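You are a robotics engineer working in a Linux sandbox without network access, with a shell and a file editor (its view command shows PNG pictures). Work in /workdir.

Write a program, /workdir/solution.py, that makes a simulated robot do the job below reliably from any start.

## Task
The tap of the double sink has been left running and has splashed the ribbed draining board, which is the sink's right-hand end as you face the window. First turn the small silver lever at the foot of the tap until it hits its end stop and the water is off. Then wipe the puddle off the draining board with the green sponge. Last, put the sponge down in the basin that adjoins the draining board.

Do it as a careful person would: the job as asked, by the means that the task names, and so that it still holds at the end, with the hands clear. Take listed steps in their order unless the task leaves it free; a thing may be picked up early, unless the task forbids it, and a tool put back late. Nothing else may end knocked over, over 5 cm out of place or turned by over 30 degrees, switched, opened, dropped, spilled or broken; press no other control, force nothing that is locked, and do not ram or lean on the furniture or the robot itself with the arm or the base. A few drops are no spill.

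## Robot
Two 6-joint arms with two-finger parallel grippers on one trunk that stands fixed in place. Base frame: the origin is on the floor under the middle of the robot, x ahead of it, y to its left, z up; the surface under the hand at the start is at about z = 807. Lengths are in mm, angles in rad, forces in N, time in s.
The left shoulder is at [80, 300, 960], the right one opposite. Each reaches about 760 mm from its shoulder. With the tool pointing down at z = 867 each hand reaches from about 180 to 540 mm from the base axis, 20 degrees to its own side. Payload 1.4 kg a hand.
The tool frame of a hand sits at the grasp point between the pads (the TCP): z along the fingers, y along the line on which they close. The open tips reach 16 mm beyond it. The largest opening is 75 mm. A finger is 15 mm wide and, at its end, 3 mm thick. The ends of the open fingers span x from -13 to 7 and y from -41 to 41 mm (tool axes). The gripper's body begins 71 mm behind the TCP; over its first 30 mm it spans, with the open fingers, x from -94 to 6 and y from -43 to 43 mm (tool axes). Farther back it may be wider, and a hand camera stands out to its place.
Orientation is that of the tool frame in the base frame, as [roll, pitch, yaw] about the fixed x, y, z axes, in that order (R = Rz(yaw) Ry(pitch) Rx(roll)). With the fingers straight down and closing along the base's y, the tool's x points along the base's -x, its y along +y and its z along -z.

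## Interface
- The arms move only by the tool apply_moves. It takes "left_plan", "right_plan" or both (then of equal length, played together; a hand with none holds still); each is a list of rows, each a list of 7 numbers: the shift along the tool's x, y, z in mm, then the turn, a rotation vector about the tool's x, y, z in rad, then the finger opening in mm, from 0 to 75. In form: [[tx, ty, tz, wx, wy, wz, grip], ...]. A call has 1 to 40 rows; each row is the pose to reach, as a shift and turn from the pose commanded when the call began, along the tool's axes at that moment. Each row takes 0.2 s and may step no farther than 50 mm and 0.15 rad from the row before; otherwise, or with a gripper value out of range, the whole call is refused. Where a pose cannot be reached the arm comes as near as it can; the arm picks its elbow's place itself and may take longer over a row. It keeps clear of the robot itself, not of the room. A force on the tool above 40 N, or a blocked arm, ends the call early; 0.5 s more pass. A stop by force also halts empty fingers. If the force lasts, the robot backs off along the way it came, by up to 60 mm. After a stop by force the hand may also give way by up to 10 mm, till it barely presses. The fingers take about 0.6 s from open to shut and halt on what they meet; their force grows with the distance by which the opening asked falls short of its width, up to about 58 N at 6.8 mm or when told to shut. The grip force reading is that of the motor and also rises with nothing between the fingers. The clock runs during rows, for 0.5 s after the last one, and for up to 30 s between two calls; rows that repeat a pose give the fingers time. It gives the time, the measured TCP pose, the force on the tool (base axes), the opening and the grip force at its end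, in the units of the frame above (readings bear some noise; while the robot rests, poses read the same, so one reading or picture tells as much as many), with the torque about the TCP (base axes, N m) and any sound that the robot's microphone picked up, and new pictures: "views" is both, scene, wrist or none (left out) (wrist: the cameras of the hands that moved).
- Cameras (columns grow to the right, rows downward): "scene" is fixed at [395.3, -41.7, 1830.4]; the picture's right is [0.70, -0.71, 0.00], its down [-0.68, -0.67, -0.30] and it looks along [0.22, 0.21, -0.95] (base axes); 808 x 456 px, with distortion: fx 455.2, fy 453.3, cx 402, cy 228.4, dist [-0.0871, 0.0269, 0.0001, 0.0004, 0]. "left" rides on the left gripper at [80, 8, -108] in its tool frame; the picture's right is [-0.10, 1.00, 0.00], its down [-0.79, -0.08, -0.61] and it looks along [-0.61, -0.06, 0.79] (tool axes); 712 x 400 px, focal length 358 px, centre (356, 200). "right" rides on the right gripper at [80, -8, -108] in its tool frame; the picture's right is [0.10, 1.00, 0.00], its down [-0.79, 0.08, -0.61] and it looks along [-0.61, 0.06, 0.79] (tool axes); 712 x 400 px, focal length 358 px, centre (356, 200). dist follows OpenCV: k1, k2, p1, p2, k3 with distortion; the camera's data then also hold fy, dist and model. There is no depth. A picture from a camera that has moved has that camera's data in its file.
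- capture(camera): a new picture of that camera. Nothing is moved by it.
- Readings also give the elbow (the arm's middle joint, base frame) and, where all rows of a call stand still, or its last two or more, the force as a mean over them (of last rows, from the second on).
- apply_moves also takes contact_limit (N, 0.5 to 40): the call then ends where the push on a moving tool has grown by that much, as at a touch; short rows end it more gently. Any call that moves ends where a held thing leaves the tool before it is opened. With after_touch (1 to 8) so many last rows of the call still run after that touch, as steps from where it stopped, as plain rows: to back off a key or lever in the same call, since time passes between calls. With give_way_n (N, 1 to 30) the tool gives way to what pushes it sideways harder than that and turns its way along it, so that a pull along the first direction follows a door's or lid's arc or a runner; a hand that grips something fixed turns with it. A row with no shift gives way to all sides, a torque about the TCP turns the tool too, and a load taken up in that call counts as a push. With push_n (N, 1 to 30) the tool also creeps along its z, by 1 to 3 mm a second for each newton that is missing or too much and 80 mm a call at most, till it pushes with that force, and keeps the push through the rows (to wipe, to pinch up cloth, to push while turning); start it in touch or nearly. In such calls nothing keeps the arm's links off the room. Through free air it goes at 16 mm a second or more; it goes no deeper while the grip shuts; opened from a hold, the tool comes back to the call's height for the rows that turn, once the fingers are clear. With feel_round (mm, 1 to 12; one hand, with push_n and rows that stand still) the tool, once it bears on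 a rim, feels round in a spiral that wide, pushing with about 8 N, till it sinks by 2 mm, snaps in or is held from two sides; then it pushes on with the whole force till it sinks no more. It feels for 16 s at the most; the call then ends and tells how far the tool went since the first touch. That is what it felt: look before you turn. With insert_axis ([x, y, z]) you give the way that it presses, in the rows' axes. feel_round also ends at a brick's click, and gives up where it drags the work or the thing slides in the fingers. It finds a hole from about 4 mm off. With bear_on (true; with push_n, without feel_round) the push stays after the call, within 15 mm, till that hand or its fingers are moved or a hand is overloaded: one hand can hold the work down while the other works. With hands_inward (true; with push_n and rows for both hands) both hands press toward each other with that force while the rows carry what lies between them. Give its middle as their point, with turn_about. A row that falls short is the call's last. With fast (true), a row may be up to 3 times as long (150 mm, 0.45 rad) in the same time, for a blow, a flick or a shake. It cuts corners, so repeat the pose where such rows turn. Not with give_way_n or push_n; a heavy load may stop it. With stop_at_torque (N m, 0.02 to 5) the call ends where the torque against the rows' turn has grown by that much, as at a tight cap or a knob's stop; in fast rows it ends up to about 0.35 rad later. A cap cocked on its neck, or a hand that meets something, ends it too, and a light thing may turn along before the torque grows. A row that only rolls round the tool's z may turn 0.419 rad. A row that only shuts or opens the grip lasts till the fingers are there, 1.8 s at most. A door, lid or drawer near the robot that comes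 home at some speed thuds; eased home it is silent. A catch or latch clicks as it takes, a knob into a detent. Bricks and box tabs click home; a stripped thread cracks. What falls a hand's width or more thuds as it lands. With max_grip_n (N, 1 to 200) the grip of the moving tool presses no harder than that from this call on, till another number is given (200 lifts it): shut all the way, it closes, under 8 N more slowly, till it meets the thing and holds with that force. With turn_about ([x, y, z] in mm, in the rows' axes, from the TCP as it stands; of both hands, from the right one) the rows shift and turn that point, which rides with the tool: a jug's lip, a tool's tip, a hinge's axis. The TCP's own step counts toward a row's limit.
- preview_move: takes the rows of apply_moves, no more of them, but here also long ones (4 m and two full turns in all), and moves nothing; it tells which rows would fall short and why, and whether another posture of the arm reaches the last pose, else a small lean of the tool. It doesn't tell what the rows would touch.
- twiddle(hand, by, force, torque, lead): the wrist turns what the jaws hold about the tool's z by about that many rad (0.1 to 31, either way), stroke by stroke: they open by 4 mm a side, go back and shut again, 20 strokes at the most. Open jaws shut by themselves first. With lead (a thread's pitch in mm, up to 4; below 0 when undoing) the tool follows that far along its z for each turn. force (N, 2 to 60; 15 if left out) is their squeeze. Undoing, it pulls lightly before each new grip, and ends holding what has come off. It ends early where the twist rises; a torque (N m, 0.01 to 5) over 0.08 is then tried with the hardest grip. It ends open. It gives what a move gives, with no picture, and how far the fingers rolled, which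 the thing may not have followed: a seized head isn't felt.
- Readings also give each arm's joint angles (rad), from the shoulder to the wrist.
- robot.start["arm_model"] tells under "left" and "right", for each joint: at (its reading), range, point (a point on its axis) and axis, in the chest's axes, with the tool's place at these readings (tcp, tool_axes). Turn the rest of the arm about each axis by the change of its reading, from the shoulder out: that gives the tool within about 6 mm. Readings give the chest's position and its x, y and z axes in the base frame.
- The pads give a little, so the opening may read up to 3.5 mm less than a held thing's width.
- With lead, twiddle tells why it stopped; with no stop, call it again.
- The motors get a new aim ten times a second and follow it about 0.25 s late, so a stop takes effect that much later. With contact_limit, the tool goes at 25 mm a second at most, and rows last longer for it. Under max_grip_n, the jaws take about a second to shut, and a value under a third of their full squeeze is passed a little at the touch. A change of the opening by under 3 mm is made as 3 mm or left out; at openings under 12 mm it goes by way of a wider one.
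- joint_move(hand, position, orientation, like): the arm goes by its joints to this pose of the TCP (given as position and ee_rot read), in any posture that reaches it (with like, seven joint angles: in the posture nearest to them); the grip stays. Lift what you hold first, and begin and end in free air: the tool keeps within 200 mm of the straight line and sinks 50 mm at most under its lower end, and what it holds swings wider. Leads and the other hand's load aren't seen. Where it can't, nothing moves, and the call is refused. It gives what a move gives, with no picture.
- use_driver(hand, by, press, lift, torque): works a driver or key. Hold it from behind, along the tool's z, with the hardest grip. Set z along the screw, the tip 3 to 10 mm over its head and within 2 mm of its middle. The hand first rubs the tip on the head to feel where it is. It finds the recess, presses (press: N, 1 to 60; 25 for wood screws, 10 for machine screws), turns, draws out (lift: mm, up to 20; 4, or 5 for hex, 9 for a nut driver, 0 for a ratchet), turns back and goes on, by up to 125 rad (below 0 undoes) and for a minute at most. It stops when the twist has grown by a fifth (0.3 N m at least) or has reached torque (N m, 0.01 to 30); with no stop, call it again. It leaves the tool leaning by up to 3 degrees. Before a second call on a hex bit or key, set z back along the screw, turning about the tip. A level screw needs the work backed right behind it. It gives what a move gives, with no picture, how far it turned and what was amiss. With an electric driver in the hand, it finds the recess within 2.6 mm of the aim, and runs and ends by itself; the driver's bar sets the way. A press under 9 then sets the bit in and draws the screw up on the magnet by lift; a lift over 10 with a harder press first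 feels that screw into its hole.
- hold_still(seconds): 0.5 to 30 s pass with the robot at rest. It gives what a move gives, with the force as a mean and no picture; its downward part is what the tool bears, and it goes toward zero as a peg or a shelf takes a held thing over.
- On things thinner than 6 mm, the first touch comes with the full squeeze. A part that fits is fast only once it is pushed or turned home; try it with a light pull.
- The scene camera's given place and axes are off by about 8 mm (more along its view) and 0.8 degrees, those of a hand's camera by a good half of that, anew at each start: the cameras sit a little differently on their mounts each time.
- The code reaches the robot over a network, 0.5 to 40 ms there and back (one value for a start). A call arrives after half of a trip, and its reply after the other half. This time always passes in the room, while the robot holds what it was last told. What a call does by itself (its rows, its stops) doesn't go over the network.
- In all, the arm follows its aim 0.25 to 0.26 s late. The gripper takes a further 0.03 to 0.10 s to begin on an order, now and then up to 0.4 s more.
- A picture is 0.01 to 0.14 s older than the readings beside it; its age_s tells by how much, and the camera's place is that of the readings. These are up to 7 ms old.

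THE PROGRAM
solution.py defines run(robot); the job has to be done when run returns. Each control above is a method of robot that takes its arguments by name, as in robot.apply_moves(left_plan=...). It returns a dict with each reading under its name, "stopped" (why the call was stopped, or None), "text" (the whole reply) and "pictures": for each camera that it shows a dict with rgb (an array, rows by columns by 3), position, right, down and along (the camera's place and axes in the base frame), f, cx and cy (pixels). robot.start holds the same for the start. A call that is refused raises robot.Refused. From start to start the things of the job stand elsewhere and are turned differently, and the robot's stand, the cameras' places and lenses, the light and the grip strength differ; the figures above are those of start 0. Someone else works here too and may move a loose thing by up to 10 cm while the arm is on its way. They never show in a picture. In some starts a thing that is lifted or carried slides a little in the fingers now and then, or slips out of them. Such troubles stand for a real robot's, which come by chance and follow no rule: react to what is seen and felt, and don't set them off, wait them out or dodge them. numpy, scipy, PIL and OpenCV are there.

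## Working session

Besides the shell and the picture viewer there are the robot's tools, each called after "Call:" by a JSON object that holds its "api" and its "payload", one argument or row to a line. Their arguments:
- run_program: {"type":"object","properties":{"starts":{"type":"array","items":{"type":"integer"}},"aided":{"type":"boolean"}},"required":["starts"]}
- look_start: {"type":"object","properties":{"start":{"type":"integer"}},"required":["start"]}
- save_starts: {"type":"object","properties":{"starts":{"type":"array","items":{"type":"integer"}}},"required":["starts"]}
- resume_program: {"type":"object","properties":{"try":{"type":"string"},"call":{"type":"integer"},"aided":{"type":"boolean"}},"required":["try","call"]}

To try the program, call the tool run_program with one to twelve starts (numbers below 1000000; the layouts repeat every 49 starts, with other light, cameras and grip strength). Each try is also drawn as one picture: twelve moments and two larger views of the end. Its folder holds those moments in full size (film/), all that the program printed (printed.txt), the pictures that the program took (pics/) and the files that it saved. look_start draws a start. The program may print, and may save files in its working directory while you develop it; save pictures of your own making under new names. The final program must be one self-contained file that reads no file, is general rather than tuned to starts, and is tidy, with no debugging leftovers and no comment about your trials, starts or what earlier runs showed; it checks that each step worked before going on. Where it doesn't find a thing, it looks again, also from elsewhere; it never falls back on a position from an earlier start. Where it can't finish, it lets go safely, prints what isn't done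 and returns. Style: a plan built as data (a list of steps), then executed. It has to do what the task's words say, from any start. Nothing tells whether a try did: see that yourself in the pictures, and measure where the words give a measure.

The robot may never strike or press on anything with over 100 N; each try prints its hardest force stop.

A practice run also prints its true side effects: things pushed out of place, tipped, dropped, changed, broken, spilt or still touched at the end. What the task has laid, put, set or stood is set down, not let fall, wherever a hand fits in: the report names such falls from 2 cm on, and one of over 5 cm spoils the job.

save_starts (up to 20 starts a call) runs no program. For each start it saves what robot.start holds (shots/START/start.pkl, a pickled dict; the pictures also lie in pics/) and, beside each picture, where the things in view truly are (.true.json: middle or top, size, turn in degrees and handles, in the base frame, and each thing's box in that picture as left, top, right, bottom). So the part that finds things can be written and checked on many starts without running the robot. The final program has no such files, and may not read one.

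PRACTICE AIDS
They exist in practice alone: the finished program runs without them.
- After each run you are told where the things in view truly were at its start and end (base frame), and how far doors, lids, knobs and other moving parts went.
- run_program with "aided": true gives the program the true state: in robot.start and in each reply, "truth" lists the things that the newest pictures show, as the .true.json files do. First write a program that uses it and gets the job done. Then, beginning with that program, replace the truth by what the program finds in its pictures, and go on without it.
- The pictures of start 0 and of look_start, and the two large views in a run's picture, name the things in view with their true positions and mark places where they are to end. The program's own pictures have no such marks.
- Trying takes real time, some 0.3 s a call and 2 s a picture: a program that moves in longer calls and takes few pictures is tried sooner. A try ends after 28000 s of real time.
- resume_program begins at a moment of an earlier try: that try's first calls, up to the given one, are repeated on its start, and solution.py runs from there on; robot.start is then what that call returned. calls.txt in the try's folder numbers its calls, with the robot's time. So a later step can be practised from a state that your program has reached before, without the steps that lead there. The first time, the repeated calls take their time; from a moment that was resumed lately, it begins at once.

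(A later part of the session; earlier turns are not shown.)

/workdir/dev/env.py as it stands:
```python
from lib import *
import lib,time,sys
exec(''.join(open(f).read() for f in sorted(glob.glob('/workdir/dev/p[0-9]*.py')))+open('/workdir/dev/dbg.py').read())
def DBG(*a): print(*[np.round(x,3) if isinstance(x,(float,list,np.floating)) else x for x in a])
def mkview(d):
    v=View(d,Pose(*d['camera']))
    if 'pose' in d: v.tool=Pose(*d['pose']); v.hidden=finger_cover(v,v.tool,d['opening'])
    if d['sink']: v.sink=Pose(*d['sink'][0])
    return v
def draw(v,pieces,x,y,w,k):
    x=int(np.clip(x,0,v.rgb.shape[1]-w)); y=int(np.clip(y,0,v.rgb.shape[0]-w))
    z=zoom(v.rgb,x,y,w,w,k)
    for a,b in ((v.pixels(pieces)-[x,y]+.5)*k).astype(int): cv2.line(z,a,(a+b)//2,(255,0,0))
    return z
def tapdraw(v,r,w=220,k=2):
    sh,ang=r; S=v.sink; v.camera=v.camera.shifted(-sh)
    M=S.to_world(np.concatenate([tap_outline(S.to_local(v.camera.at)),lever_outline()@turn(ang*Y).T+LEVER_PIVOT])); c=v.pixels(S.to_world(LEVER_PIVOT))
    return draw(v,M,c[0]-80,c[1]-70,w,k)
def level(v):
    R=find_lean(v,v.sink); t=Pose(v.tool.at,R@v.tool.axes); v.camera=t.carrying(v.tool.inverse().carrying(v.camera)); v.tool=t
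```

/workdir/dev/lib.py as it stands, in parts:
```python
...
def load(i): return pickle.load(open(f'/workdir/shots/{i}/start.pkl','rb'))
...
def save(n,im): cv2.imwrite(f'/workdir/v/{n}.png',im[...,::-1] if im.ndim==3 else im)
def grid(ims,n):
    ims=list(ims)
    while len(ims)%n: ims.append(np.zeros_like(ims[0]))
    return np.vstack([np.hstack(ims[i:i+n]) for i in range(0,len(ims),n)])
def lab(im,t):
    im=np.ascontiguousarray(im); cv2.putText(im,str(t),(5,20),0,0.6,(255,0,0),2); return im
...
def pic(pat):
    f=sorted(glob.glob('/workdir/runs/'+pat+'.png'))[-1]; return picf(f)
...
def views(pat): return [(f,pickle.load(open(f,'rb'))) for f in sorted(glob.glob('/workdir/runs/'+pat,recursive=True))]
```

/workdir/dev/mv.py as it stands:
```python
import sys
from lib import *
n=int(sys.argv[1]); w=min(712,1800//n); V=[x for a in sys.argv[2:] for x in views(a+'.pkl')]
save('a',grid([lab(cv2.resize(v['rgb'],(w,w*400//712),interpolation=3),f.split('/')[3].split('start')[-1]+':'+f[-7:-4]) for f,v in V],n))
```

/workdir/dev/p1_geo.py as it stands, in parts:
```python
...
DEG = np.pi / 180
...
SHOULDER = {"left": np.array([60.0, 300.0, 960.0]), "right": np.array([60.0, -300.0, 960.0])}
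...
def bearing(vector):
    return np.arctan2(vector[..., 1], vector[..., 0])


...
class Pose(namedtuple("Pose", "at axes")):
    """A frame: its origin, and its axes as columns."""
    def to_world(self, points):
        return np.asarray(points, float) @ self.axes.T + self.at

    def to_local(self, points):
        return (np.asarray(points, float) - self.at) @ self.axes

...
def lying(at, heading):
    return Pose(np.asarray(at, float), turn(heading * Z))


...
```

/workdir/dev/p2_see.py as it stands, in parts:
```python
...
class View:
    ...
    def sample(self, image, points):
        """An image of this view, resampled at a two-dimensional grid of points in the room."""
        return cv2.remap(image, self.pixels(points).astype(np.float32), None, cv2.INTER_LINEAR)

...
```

```bash
cd /workdir/runs && for s in 15 21 46; do grep -v -e '^lean' -e slack 013_start$s/log.txt | grep -B4 -A4 'held thing' | cut -c1-130 | sed -E 's/ +/ /g'; echo; done; grep -A14 'view 40' 013_start21/log.txt | sed -E 's/ +/ /g'; grep -B8 -A22 'held thing' 013_start17/log.txt | cut -c1-130 | sed -E 's/ +/ /g'; cd ../dev; python mv.py 3 '013_start21/view04[0-6]' '013_start17/view00[5-6]'
```

```text
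 hand sees [ 0.3 2. -1.1] -0.049 0.969
 [63s] r at [ 604.4 -184.3 900.1] lag [-3.4 -1.6 1.6] F [-6.3 -1. -0.3] g 75 75.0 0.1 m90 
 [64s] r at [ 621.3 -180.5 887.6] lag [-2.4 -2.8 2.6] F [-10.3 -2.9 -0.7] g 75 75.0 0.1 m78 
 [65s] r at [ 628.4 -176. 878.7] lag [-2.6 -1.8 2.5] F [-5.6 -1.4 0.1] g 75 75.0 0.1 m73 
 [67s] r at [ 632.1 -175.7 883. ] lag [ 1.1 -1.5 6.9] F [ 0.6 -0.1 1. ] g 40 39.5 7.8 m73 stopped in row 2 (right hand): the h
 view 13 right
 [68s] r at [ 628.8 -176.7 909.5] lag [-2.1 -2.5 -6.8] F [-1.6 -0.6 -3.1] g 40 39.5 6.3 m61 
 view 14 right
 holding? 6.3 1.0

 hand sees [ 4.5 -2.3 -2.4] -0.435 0.967
 [94s] r at [615.1 -84.3 887.5] lag [-4.2 -0.3 2.5] F [-6.3 -2.7 0.7] g 75 74.9 0.0 m30 
 [96s] r at [635.6 -85.5 875. ] lag [-1. 1.6 5.3] F [-4.3 -1.7 0.8] g 75 74.9 0.0 m20 
 [97s] r at [639.8 -90.7 862.4] lag [-2.2 0.7 4.1] F [-6.5 -2.4 -0.3] g 75 74.9 0.0 m20 
 [99s] r at [642. -89.7 864.7] lag [0.1 1.7 6.3] F [ 0. 0.3 -0.1] g 40 40.2 7.5 m20 stopped in row 3 (right hand): the held th
 view 21 right
 [100s] r at [640.1 -90.6 898.1] lag [-1.9 0.8 -0.2] F [-3. -0.6 -1.7] g 40 40.2 7.1 m10 
 view 22 right
 holding? 7.1 1.0

 hand sees [-0.6 1.1 -1.9] 0.14 0.966
 [96s] r at [ 456.9 -270.5 893.1] lag [ 1.3 -3.1 5. ] F [-0.7 -0.6 0.9] g 75 74.9 0.1 m32 
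 [97s] r at [ 455.1 -257.3 873.6] lag [ 1.2 -2.7 4. ] F [ 0. -0.9 1.5] g 75 74.9 0.1 m52 
 [98s] r at [ 455.4 -251.7 867. ] lag [ 1.6 -3.3 5.3] F [ 0.4 -0.1 1.7] g 75 74.9 0.1 m61 
 [100s] r at [ 455.6 -250.8 868.6] lag [ 1.8 -2.4 6.9] F [-0.2 -0.4 0.3] g 40 39.5 5.8 m61 stopped in row 2 (right hand): the 
 view 19 right
 [102s] r at [ 453.2 -250.5 900.8] lag [-0.6 -2.1 -1. ] F [ 2.4 -0.8 -1.4] g 40 39.5 5.5 m32 
 view 20 right
 holding? 5.5 1.0
--
 hand sees [ 1.5 1.1 -0.9] 0.264 0.967
 [180s] r at [ 433.7 -243.8 890.3] lag [-2.7 -2.8 3.9] F [-3.2 -0.2 0. ] g 75 74.9 0.1 m134 
 [181s] r at [ 449.3 -239.2 874. ] lag [-1.4 -3.8 4.6] F [-2.4 -1.7 0.6] g 75 74.9 0.0 m139 
 [182s] r at [ 455.2 -236.4 864.6] lag [-1.9 -3.8 4.7] F [-3.7 -0.7 0.4] g 75 74.9 0.1 m140 
 [184s] r at [ 458.9 -235.7 867.8] lag [ 1.8 -3.1 8. ] F [0.1 0.4 0.9] g 40 38.2 7.3 m140 stopped in row 2 (right hand): the he
 view 39 right
 [185s] r at [ 454.1 -236.5 899.7] lag [-3. -3.9 -0.2] F [ 0.1 0.3 -4.7] g 40 39.5 6.8 m157 
 view 40 right
 holding? 6.8 0.942

 view 40 left
 hand sees [ 2.2 1. -0.8] 0.134 0.96
 [181s] l at [ 428.2 -142.5 885.7] lag [-12.5 -2. -1. ] F [-4.2 5.4 0. ] g 75 74.9 0.1 m45 
 [182s] l at [ 455.2 -145.9 878.7] lag [-9.4 -4.9 4.2] F [-3.4 3.7 0.8] g 75 74.9 0.5 m35 
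 [183s] l at [ 462.5 -144.6 868.2] lag [-6.3 -4.8 7.6] F [ 0.3 -0.7 2.7] g 75 74.9 0.0 m38 
 [184s] l at [ 458.3 -142.2 857. ] lag [-7.4 -2.3 -0.5] F [ 1. -1.5 1.3] g 75 74.9 0.0 m40 
 [186s] l at [ 458.3 -142.1 856.8] lag [-7.4 -2.2 -0.7] F [-1.3 2. 0.2] g 40 39.8 0.0 m40 
 view 41 left
 [187s] l at [ 456.8 -140. 881.1] lag [ -8.9 -0.4 -16.8] F [ 0.4 -0.2 -1.6] g 40 39.8 0.2 m28 
 view 42 left
 holding? 0.2 1.0
 [188s] l at [ 448.9 -141.5 872.1] lag [-8. -1.7 -9.3] F [-0.1 1.3 -0.6] g 75 74.9 0.1 m32 
 [190s] l at [ 425.6 -129. 909.9] lag [ -5.5 -4.1 -11.7] F [ 4.3 -5. 0.4] g 75 74.9 0.0 m43 
 [195s] l at [350.2 337.4 978.5] lag [-5.3 -5.5 -7.4] F [-1.4 -2. -2. ] g 75 74.9 0.1 m110 
 view 43 scene
 [37s] l at [727.7 310.5 914.3] lag [ 45.3 -7.9 113.7] F [-3.2 1.1 8.8] g 0 20.6 29.9 m97 
lever 10.3 31.301
 [38s] l at [726.4 310.1 911. ] lag [ 47.7 -7.5 119.8] F [-1.8 1.8 8.9] g 0 20.6 29.7 m100 
lever 10.3 28.874
 [39s] l at [725. 310.3 907.7] lag [ 47.3 -7.1 119.8] F [-2.6 1.9 10. ] g 0 20.6 30.2 m101 
lever 10.3 26.428
 [40s] l at [724.9 310.3 906.8] lag [ 47.9 -6.8 122.2] F [-5.1 1.6 10.6] g 0 20.6 30.0 m102 
lever 10.3 25.821
 [42s] l at [673.8 317.5 777.8] lag [-0.7 0.4 0.2] F [ 0. -0.7 0.8] g 0 0.0 8.7 m102 stopped in row 3 (left hand): the held t
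 view 6 left
 [43s] l at [673.7 317.8 777.7] lag [-0.1 0.3 -0.1] F [ 2.5 -0.1 -0.2] g 0 0.0 9.3 m104 
 [44s] l at [673.1 318.2 776.5] lag [-0.7 0.7 -1.3] F [ 3.4 -1. -1.1] g 42 42.3 0.0 m104 
 [45s] l at [634.7 300.9 785.9] lag [-2. 3. -8.] F [ 4. -0.9 -2.8] g 42 42.3 0.0 m140 
 [48s] l at [469.1 198.3 956.4] lag [0.2 3.2 0.2] F [ 2.5 -1. -1.6] g 42 42.3 0.0 m173 
 [51s] l at [ 343.1 329.8 1001.8] lag [-0.7 2.3 -0.2] F [ 0.9 -1. 1.6] g 75 74.9 0.0 m110 
STEP turn the tap off
 [55s] l at [679.4 269.7 944.4] lag [-3.3 -1.2 3.3] F [-5.9 0.7 -0.3] g 75 74.9 0.1 m87 
 [56s] l at [688.6 292.6 931.7] lag [ 0.9 -1. 8.3] F [ 0.2 -1.6 -0.2] g 42 45.1 0.0 m124 
 [58s] l at [705.3 302.4 932.5] lag [-3. -0.3 6.1] F [-6.8 -0.1 1.4] g 42 42.0 0.1 m105 
 [59s] l at [719.6 307.7 923.8] lag [-3.7 -1.6 6.8] F [-5.6 -0.5 2.3] g 42 42.0 0.0 m91 
 [60s] l at [729.8 313.3 921.3] lag [-2. -1.2 7.1] F [-6.2 -1.4 1.2] g 42 42.0 0.1 m83 
 [63s] l at [730.4 313.2 920.7] lag [-1.5 -1.3 6.4] F [-1.5 0.2 2. ] g 0 0.0 0.2 m83 
 view 7 left
 [64s] l at [730.5 313.2 920.7] lag [-1.4 -1.3 6.4] F [-3.3 0. 1.3] g 42 42.0 0.0 m83 
 [65s] l at [681.6 295.9 896.9] lag [ 0.2 2.9 -8.7] F [ 4.3 0.6 -2.1] g 42 42.0 0.0 m131 
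 [66s] l at [700.5 304.9 907.4] lag [-1.2 0.7 7.3] F [-4.7 0.4 0.7] g 42 42.0 0.0 m112 
 [68s] l at [713. 307.6 901.6] lag [-2.1 -0.8 6.9] F [-5.2 0.1 1.9] g 42 42.0 0.2 m99 
 [69s] l at [721.7 312.4 903.1] lag [-2.3 -0.7 6.7] F [-5.9 0.3 1.5] g 42 42.0 0.1 m91 
 [72s] l at [721.9 312.5 901.6] lag [-2.2 -0.6 5.2] F [-5. -0.5 1.3] g 0 0.0 0.1 m91 
 view 8 left
 [74s] l at [721.9 311.8 901.9] lag [-2.2 -1.3 5.5] F [ 0.9 0.2 -0.9] g 42 41.6 0.1 m91 
```

View /workdir/v/a.png

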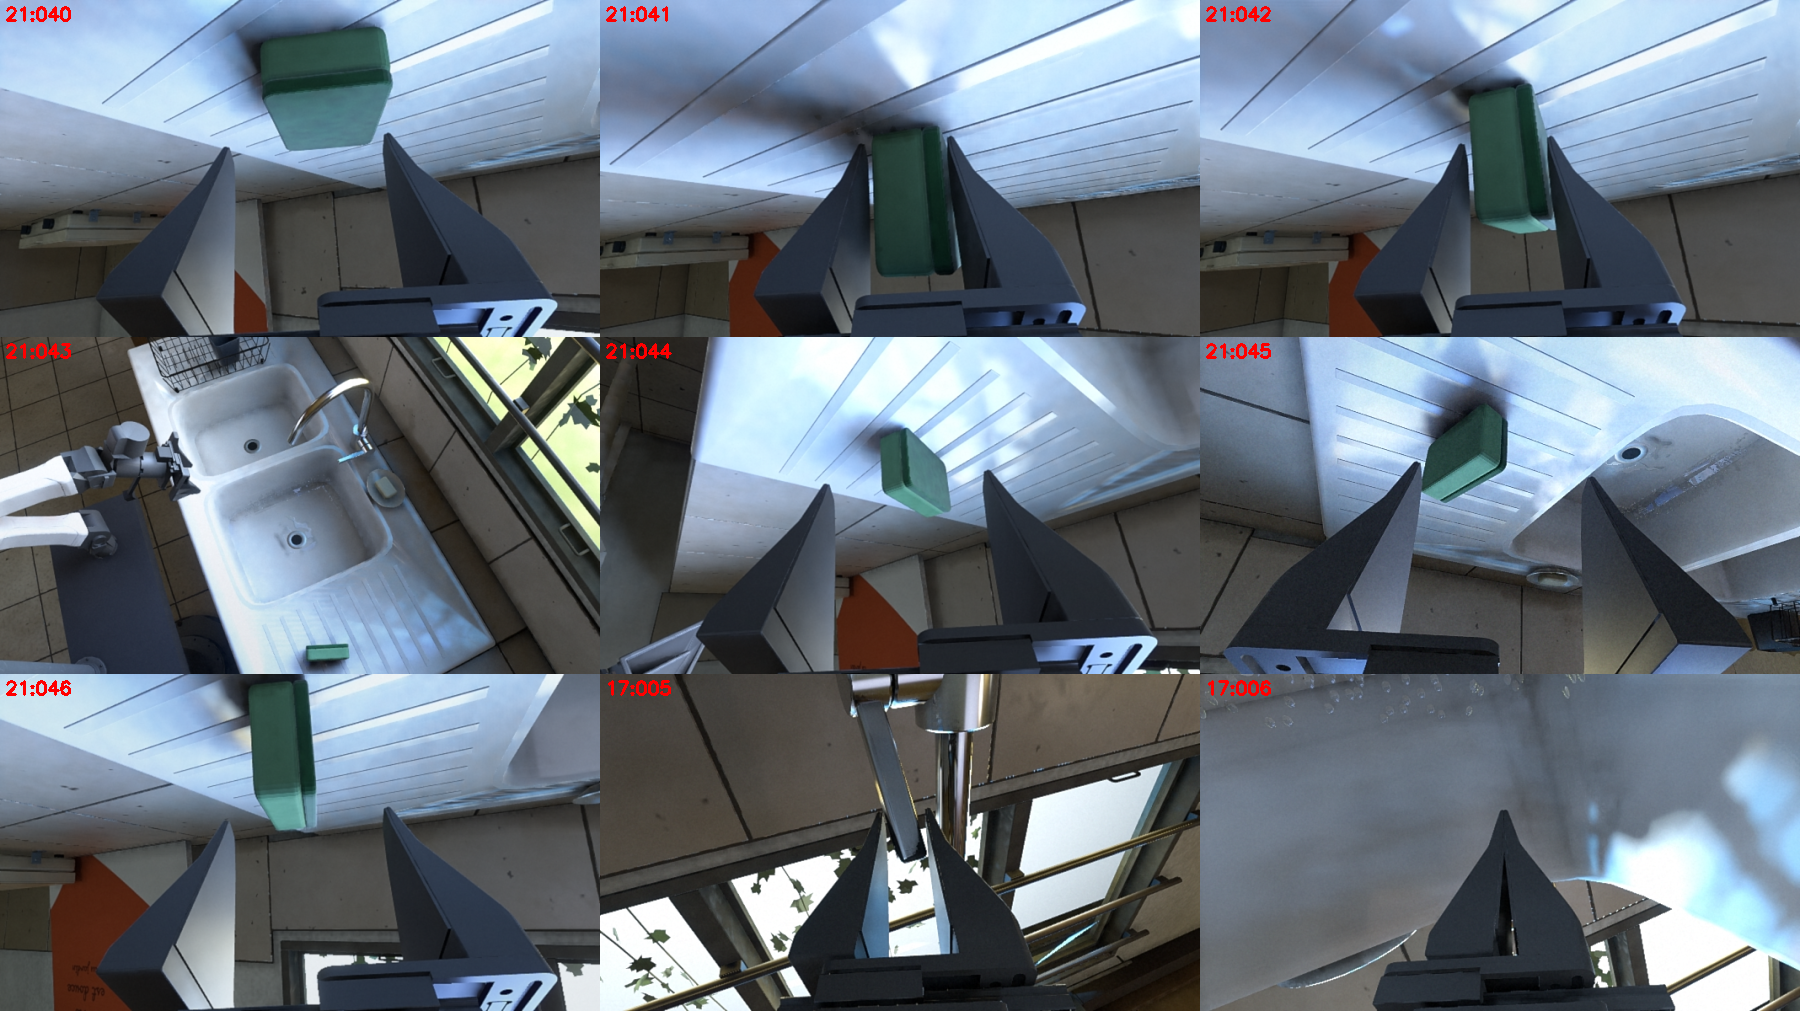

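```bash
cd /workdir/dev && cat > lv.py <<'E'
import sys
from lib import *
ims=[]
for d in sorted(x for a in sys.argv[1:] for x in glob.glob('/workdir/runs/'+a)):
    L=open(d+'/log.txt').read().split('\n'); on=False
    for l in L:
        if l.startswith('STEP'): on='turn the tap' in l
        if on and l.strip().startswith('view') and 'left' in l:
            n=int(l.split()[1]); v=pickle.load(open(f'{d}/view{n:03d}.pkl','rb'))
            im=(255*(v['rgb'][60:280,270:440]/255.)**.6).astype(np.uint8)
            ims.append(lab(im,d.split('start')[-1]+':'+str(n)))
save('a',grid(ims,10))
E
python lv.py '013*'; grep '^lever' ../runs/013_start17/log.txt | tr '\n' ' ' | sed 's/lever//g'; echo;  grep '^lever' ../runs/013_start23/log.txt | tr '\n' ' ' | sed 's/lever//g'; echo;  grep '^lever' ../runs/013_start6/log.txt | tr '\n' ' ' | sed 's/lever//g'; grep 'held thing' ../runs/013_start17/log.txt
```

```text
 4.0 50.13  4.9 50.494  5.8 50.389  6.7 49.964  7.6 49.472  8.5 49.498  9.4 49.05  10.3 46.247  10.3 41.759  10.3 37.528  10.3 31.301  10.3 28.874  10.3 26.428  10.3 25.821  4.0 3.201  4.9 3.769  5.8 4.261 
 4.0 48.044  4.0 46.695  4.0 45.749  4.9 44.842  5.8 43.376  5.8 41.805  5.8 40.375  5.8 39.37  6.7 38.164  6.7 36.603  6.7 36.067  7.6 33.493  7.6 30.78  7.6 30.422  8.5 27.145  8.5 25.393  8.5 25.263  9.4 18.145  9.4 5.56  8.5 2.831  8.5 2.757  9.4 -0.393  9.4 -0.458  10.3 -0.143  11.2 0.258 
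 4.0 49.304  4.9 47.937  4.9 46.904  5.8 44.653  5.8 43.392  5.8 40.682  5.8 39.309  5.8 37.263  5.8 35.747  5.8 34.35  5.8 32.698  5.8 29.554  5.8 28.735  6.7 23.696  6.7 13.111  5.8 1.154  4.9 0.318  5.8 0.515  6.7 -1.167  6.7 -1.168  7.6 -0.597  8.5 -0.077   [42s] l at [673.8 317.5 777.8] lag [-0.7  0.4  0.2] F [ 0.  -0.7  0.8] g 0 0.0 8.7 m102 stopped in row 3 (left hand): the held thing left the tool; the commanded pose is now the 
```

View /workdir/v/a.png

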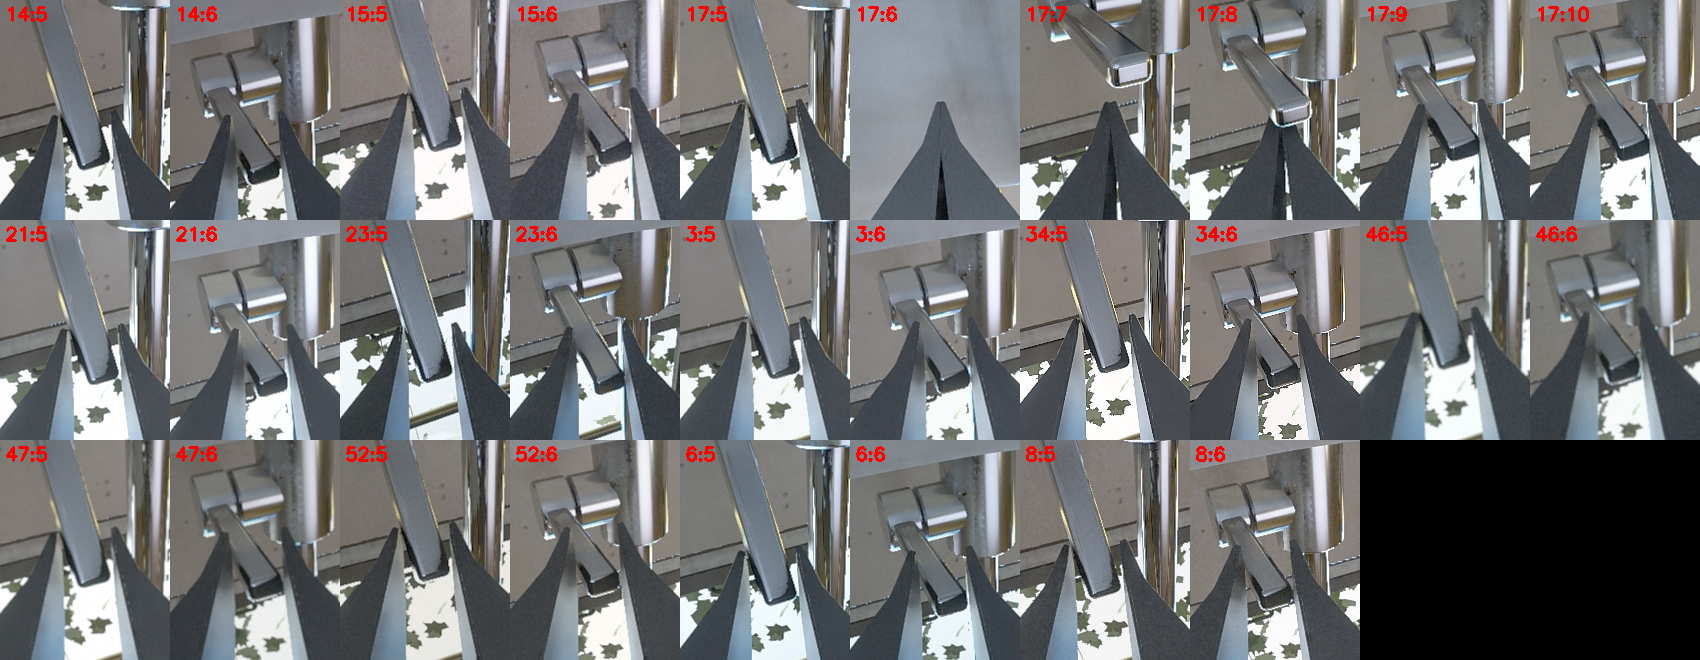

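```bash
cd /workdir/dev && cat > t13.py <<'E'
from env import *
import re
def nums(s): return np.array([float(x) for x in re.findall(r'-?\d+\.?\d*',s)])
for d in sorted(x for a in sys.argv[1:] for x in glob.glob('/workdir/runs/'+a)):
    S=Pose(*pickle.load(open(d+'/view005.pkl','rb'))['sink'][0]); on=0
    for l in open(d+'/log.txt'):
        if l.startswith('sponge') and 'None' not in l: n=nums(l); at=S.to_world(n[:3])
        if l.startswith('TAKE'): side=l.split()[1]; t=nums(l); h=bearing(at-SHOULDER[side])+t[4]*DEG; F=lying(at,h); on=1; out=[]; cnt=0
        if on and 'hand sees' in l: cnt+=1; out.append('SEE%.0f'%(nums(l)[:3]@F.axes[:,1]) if 'None' not in l else 'None')
        if on and cnt and l.startswith('  ['):
            n=nums(l); e=F.to_local(n[1:4])-t[:3]; lag=n[4:7]@F.axes; out.append(f'{e[1]:.0f}({lag[1]:.0f})z{e[2]:.0f}')
            if n[10]<50: print(d[-2:],side[0],round(t[3]),round(t[4]),' '.join(out)); on=0
E
python t13.py '012*' '013*'
```

```text
t0 l 44 21 SEE-3 -1(-0)z41 SEE-0 -3(-3)z26 1(-1)z6 0(-1)z1 0(-1)z-4 -0(-2)z-4
11 r 44 40 SEE3 0(-0)z41 SEE1 -1(-1)z25 2(1)z9 -1(1)z-0 -3(-1)z1
11 l 38 17 SEE-1 0(0)z41 SEE1 -1(-0)z26 -1(-1)z9 -1(-1)z0 -1(-2)z3
26 r 44 -59 SEE8 1(-0)z47 SEE1 1(1)z32 2(2)z10 -0(2)z-0 0(2)z0
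26 l 38 18 SEE-0 -1(-1)z43 SEE3 -4(-2)z27 0(-1)z8 -1(-2)z2 -0(-3)z-7 0(-2)z-7
14 r 30 -76 SEE4 3(3)z45 SEE-0 4(2)z30 0(2)z9 -1(0)z-1 -0(2)z-1
15 r 44 1 SEE4 0(-2)z38 SEE2 -1(-1)z21 -2(-2)z9 1(-1)z-0 1(-2)z4
21 r 44 -33 SEE7 -0(-1)z40 SEE-1 -1(-1)z24 3(1)z11 -1(0)z-1 1(2)z1
21 l 38 20 SEE6 -8(-9)z42 SEE2 -12(-8)z21 -3(-9)z14 2(-7)z3 2(-5)z-8 2(-5)z-8
t3 l 30 -31 SEE-4 -1(0)z45 SEE-1 -2(-2)z25 2(-0)z10 2(1)z6 -1(0)z-12 -1(1)z-12
34 r 30 58 SEE-5 -1(-2)z47 SEE-0 -2(-2)z32 0(-1)z9 1(-1)z0 -0(-2)z0
34 l 44 42 SEE5 -3(-2)z46 SEE1 -0(1)z26 -3(-1)z11 0(-1)z3 -1(-2)z4 -2(-3)z4
46 r 38 83 SEE-4 -1(-1)z43 SEE1 -2(-1)z27 -0(-1)z8 -0(-2)z1 -1(-2)z3
46 r 44 1 SEE7 -1(-3)z42 SEE1 -3(-2)z26 -1(-3)z9 0(-3)z0 0(-3)z3
47 r 18 -90 SEE10 1(1)z42 SEE0 2(1)z27 1(2)z10 -1(1)z-1 -1(1)z-2
47 r 30 0 SEE-4 2(2)z43 SEE-1 3(2)z25 1(2)z9 0(2)z1 -0(2)z1
52 r 38 -74 SEE-15 1(0)z36 SEE-2 2(1)z21 2(2)z11 0(2)z-1 0(2)z-2
t6 r 30 33 SEE-12 0(1)z39 SEE-0 1(1)z25 1(2)z7 1(2)z-1 -1(1)z3
t8 l 44 -39 SEE-1 1(0)z43 SEE-0 -0(-1)z27 1(0)z9 -1(-1)z0 1(1)z1
```

```bash
cd /workdir && grep -n -E ' (17[89]|18[0-7])(\.| )' runs/013_start21/calls.txt | cut -c1-150; head -3 runs/013_start21/calls.txt | cut -c1-200; cat > solution.py <<'E'
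def run(robot):
    robot.capture(camera="left")
E
```

```text
133:133 178.2 s apply_moves
134:134 178.2 s capture
135:135 178.3 s capture
136:136 179.4 s apply_moves
137:137 179.4 s capture
138:138 180.8 s apply_moves
139:139 182.1 s apply_moves
140:140 183.2 s apply_moves
141:141 184.1 s apply_moves
142:142 185.6 s apply_moves
143:143 185.6 s capture
144:144 187.1 s apply_moves
145:145 187.1 s capture
1 0.6 s capture
2 6.9 s apply_moves
3 6.9 s capture
```

Call:
{"api": "resume_program", "payload": {
  "try": "013_start21",
  "call": 139,
  "aided": true
}}

```text
start 21: the program ran to its end; ended at 182 s after 1 calls; force stops 0; side effects: sponge is still touched; picture: runs/014_start21/film.png
truly, at the start (base frame, mm): tap lever middle [799.0, 282.0, 895.0], turned to 50.0 degrees (shut 0.0, open 50.0); sponge middle [707.0, -33.0, 851.0]; right sink top [551.0, 182.0, 670.0], turned -179.0 degrees; swivel spout middle [729.0, 316.0, 1086.0], turned to 0.0 degrees (shut -50.0, open 30.0); soap bar middle [814.0, 170.0, 848.0], turned -174.0 degrees; soap dish middle [814.0, 170.0, 843.0], turned -179.0 degrees
truly, at the end (base frame, mm): tap lever middle [792.0, 282.0, 880.0], turned to 0.0 degrees (shut 0.0, open 50.0); sponge middle [463.0, -166.0, 856.0]; right sink top [551.0, 182.0, 670.0], turned -179.0 degrees
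truly, parts that move: tap lever turns from 0 (shut) to 50 (open) degrees: 50 at the start, -0 to 50 on the way, 0 at the end; swivel spout turns from -50 (shut) to 30 (open) degrees: 0 at the start, 0 to 0 on the way, -0 at the end
```

Call:
{"api": "resume_program", "payload": {
  "try": "013_start21",
  "call": 140,
  "aided": true
}}

```text
start 21: the program ran to its end; ended at 183 s after 1 calls; force stops 0; side effects: sponge tipped; sponge is still touched; picture: runs/015_start21/film.png
truly, at the start (base frame, mm): tap lever middle [799.0, 282.0, 895.0], turned to 50.0 degrees (shut 0.0, open 50.0); sponge middle [707.0, -33.0, 851.0]; right sink top [551.0, 182.0, 670.0], turned -179.0 degrees; swivel spout middle [729.0, 316.0, 1086.0], turned to 0.0 degrees (shut -50.0, open 30.0); soap bar middle [814.0, 170.0, 848.0], turned -174.0 degrees; soap dish middle [814.0, 170.0, 843.0], turned -179.0 degrees
truly, at the end (base frame, mm): tap lever middle [792.0, 282.0, 880.0], turned to 0.0 degrees (shut 0.0, open 50.0); sponge middle [486.0, -151.0, 868.0]; right sink top [551.0, 182.0, 670.0], turned -179.0 degrees
truly, parts that move: tap lever turns from 0 (shut) to 50 (open) degrees: 50 at the start, 0 to 50 on the way, 0 at the end; swivel spout turns from -50 (shut) to 30 (open) degrees: 0 at the start, 0 to 0 on the way, 0 at the end
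```

```bash
cd /workdir/dev && ls ../runs/014_start21/pics | tail -4; cat > t14.py <<'E'
from lib import *
ims=[views('013_start21/view040.pkl')[0][1]['rgb'],pic('014_start21/pics/*left')['rgb'],pic('015_start21/pics/*left')['rgb']]
save('a',grid([im[:,100:600] for im in ims],3))
E
python t14.py; grep -B12 'view 40' ../runs/013_start21/log.txt | sed -E 's/ +/ /g'; grep ' l at' ../runs/013_start21/log.txt | awk '{print}' | sed -E 's/.*lag (\[[^]]*\]).*/\1/; s/ +/ /g' | head -9 | tr '\n' ' '
```

```text
167_left.json
167_left.png
sponge [-106.2 -342.6 18.5] -30.254 0.935
TAKE left [0. 0. 6.6] 38.0 20.422
 [177s] l at [ 408.4 -120.7 929.3] lag [-7.1 -1.6 -0.7] F [-3.8 6.9 -1.2] g 75 74.9 0.1 m49 
 [178s] l at [ 408.4 -120.7 929.3] lag [-7.1 -1.6 -0.7] F [-2.7 5.5 -1.3] g 75 74.9 0.2 m49 
lean [ 0.5 -0.6 0.1] 5293.504 6411.114
slack [ 4. -0.1 0. ]
 view 38 left
 hand sees [-8.8 10.9 6.7] 0.159 0.961
 view 39 scene
 [179s] l at [ 424.1 -135.2 906.9] lag [-9.8 -5.5 4. ] F [ 1.5 -4.8 2.4] g 75 74.9 0.1 m52 
lean [ 0. -0. -0.3] 5395.085 6324.227
slack [3.9 0.1 0.3]
 view 40 left
[-0.2 -1.1 0.1] [-2.2 2.5 -2.5] [-1.5 -2.1 2.3] [-2.4 -0.9 4.8] [-0.1 -2.4 8.2] [-1.6 -1.8 6.6] [-1.7 -1.6 6.3] [-1.5 -1. 5.7] [-1.2 -0.8 5.2] 
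```

View /workdir/v/a.png

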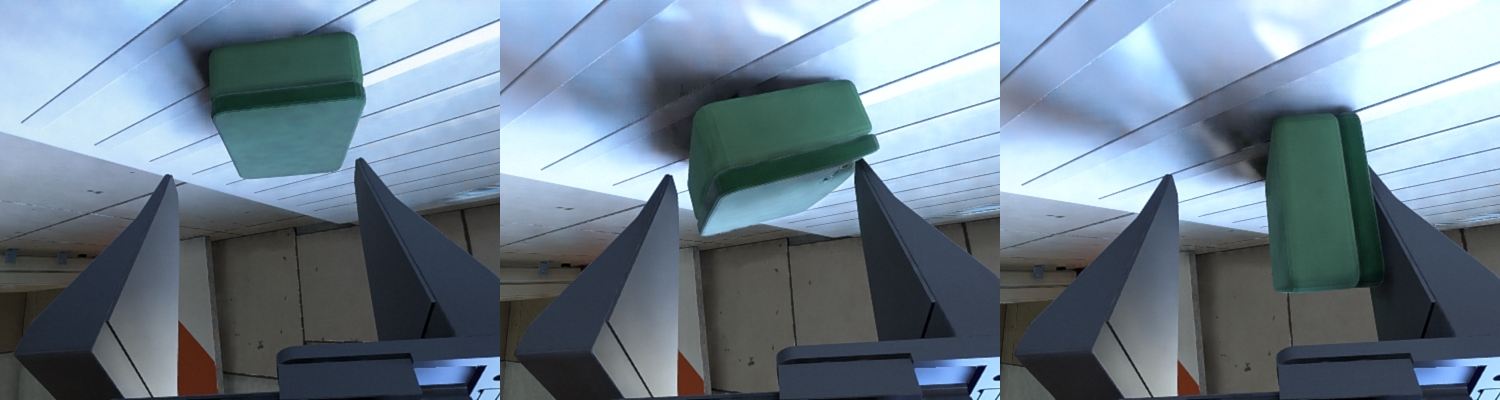

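```bash
cd /workdir/dev && cat > wv.py <<'E'
# rectified views of the board at the moments when wetness was judged
from env import *
import env,re
env.DBG=lambda *a:None
ims=[]
for d in sorted(x for a in sys.argv[1:] for x in glob.glob('/workdir/runs/'+a)):
    for l in open(d+'/log.txt'):
        if l.strip().startswith('view'): n=int(l.split()[1])
        if l.startswith(('wet','puddle')):
            v=mkview(pickle.load(open(f'{d}/view{n:03d}.pkl','rb')))
            P=v.sink.to_world(env.grid(np.arange(-5,-205,-1.2),np.arange(-165,-365,-1.2),[0])[:,:,0])
            im=v.sample(v.rgb,P).astype(float); m=np.median(im[...,0])
            ims.append(lab(np.clip((im-m)*2+120,0,255).astype(np.uint8),d.split('start')[-1]+l[0]+(l.split()[1] if l[0]=='w' else '')))
save('a',lib.grid(ims,10))
E
python wv.py '013*'
```

```text
(no output)
```

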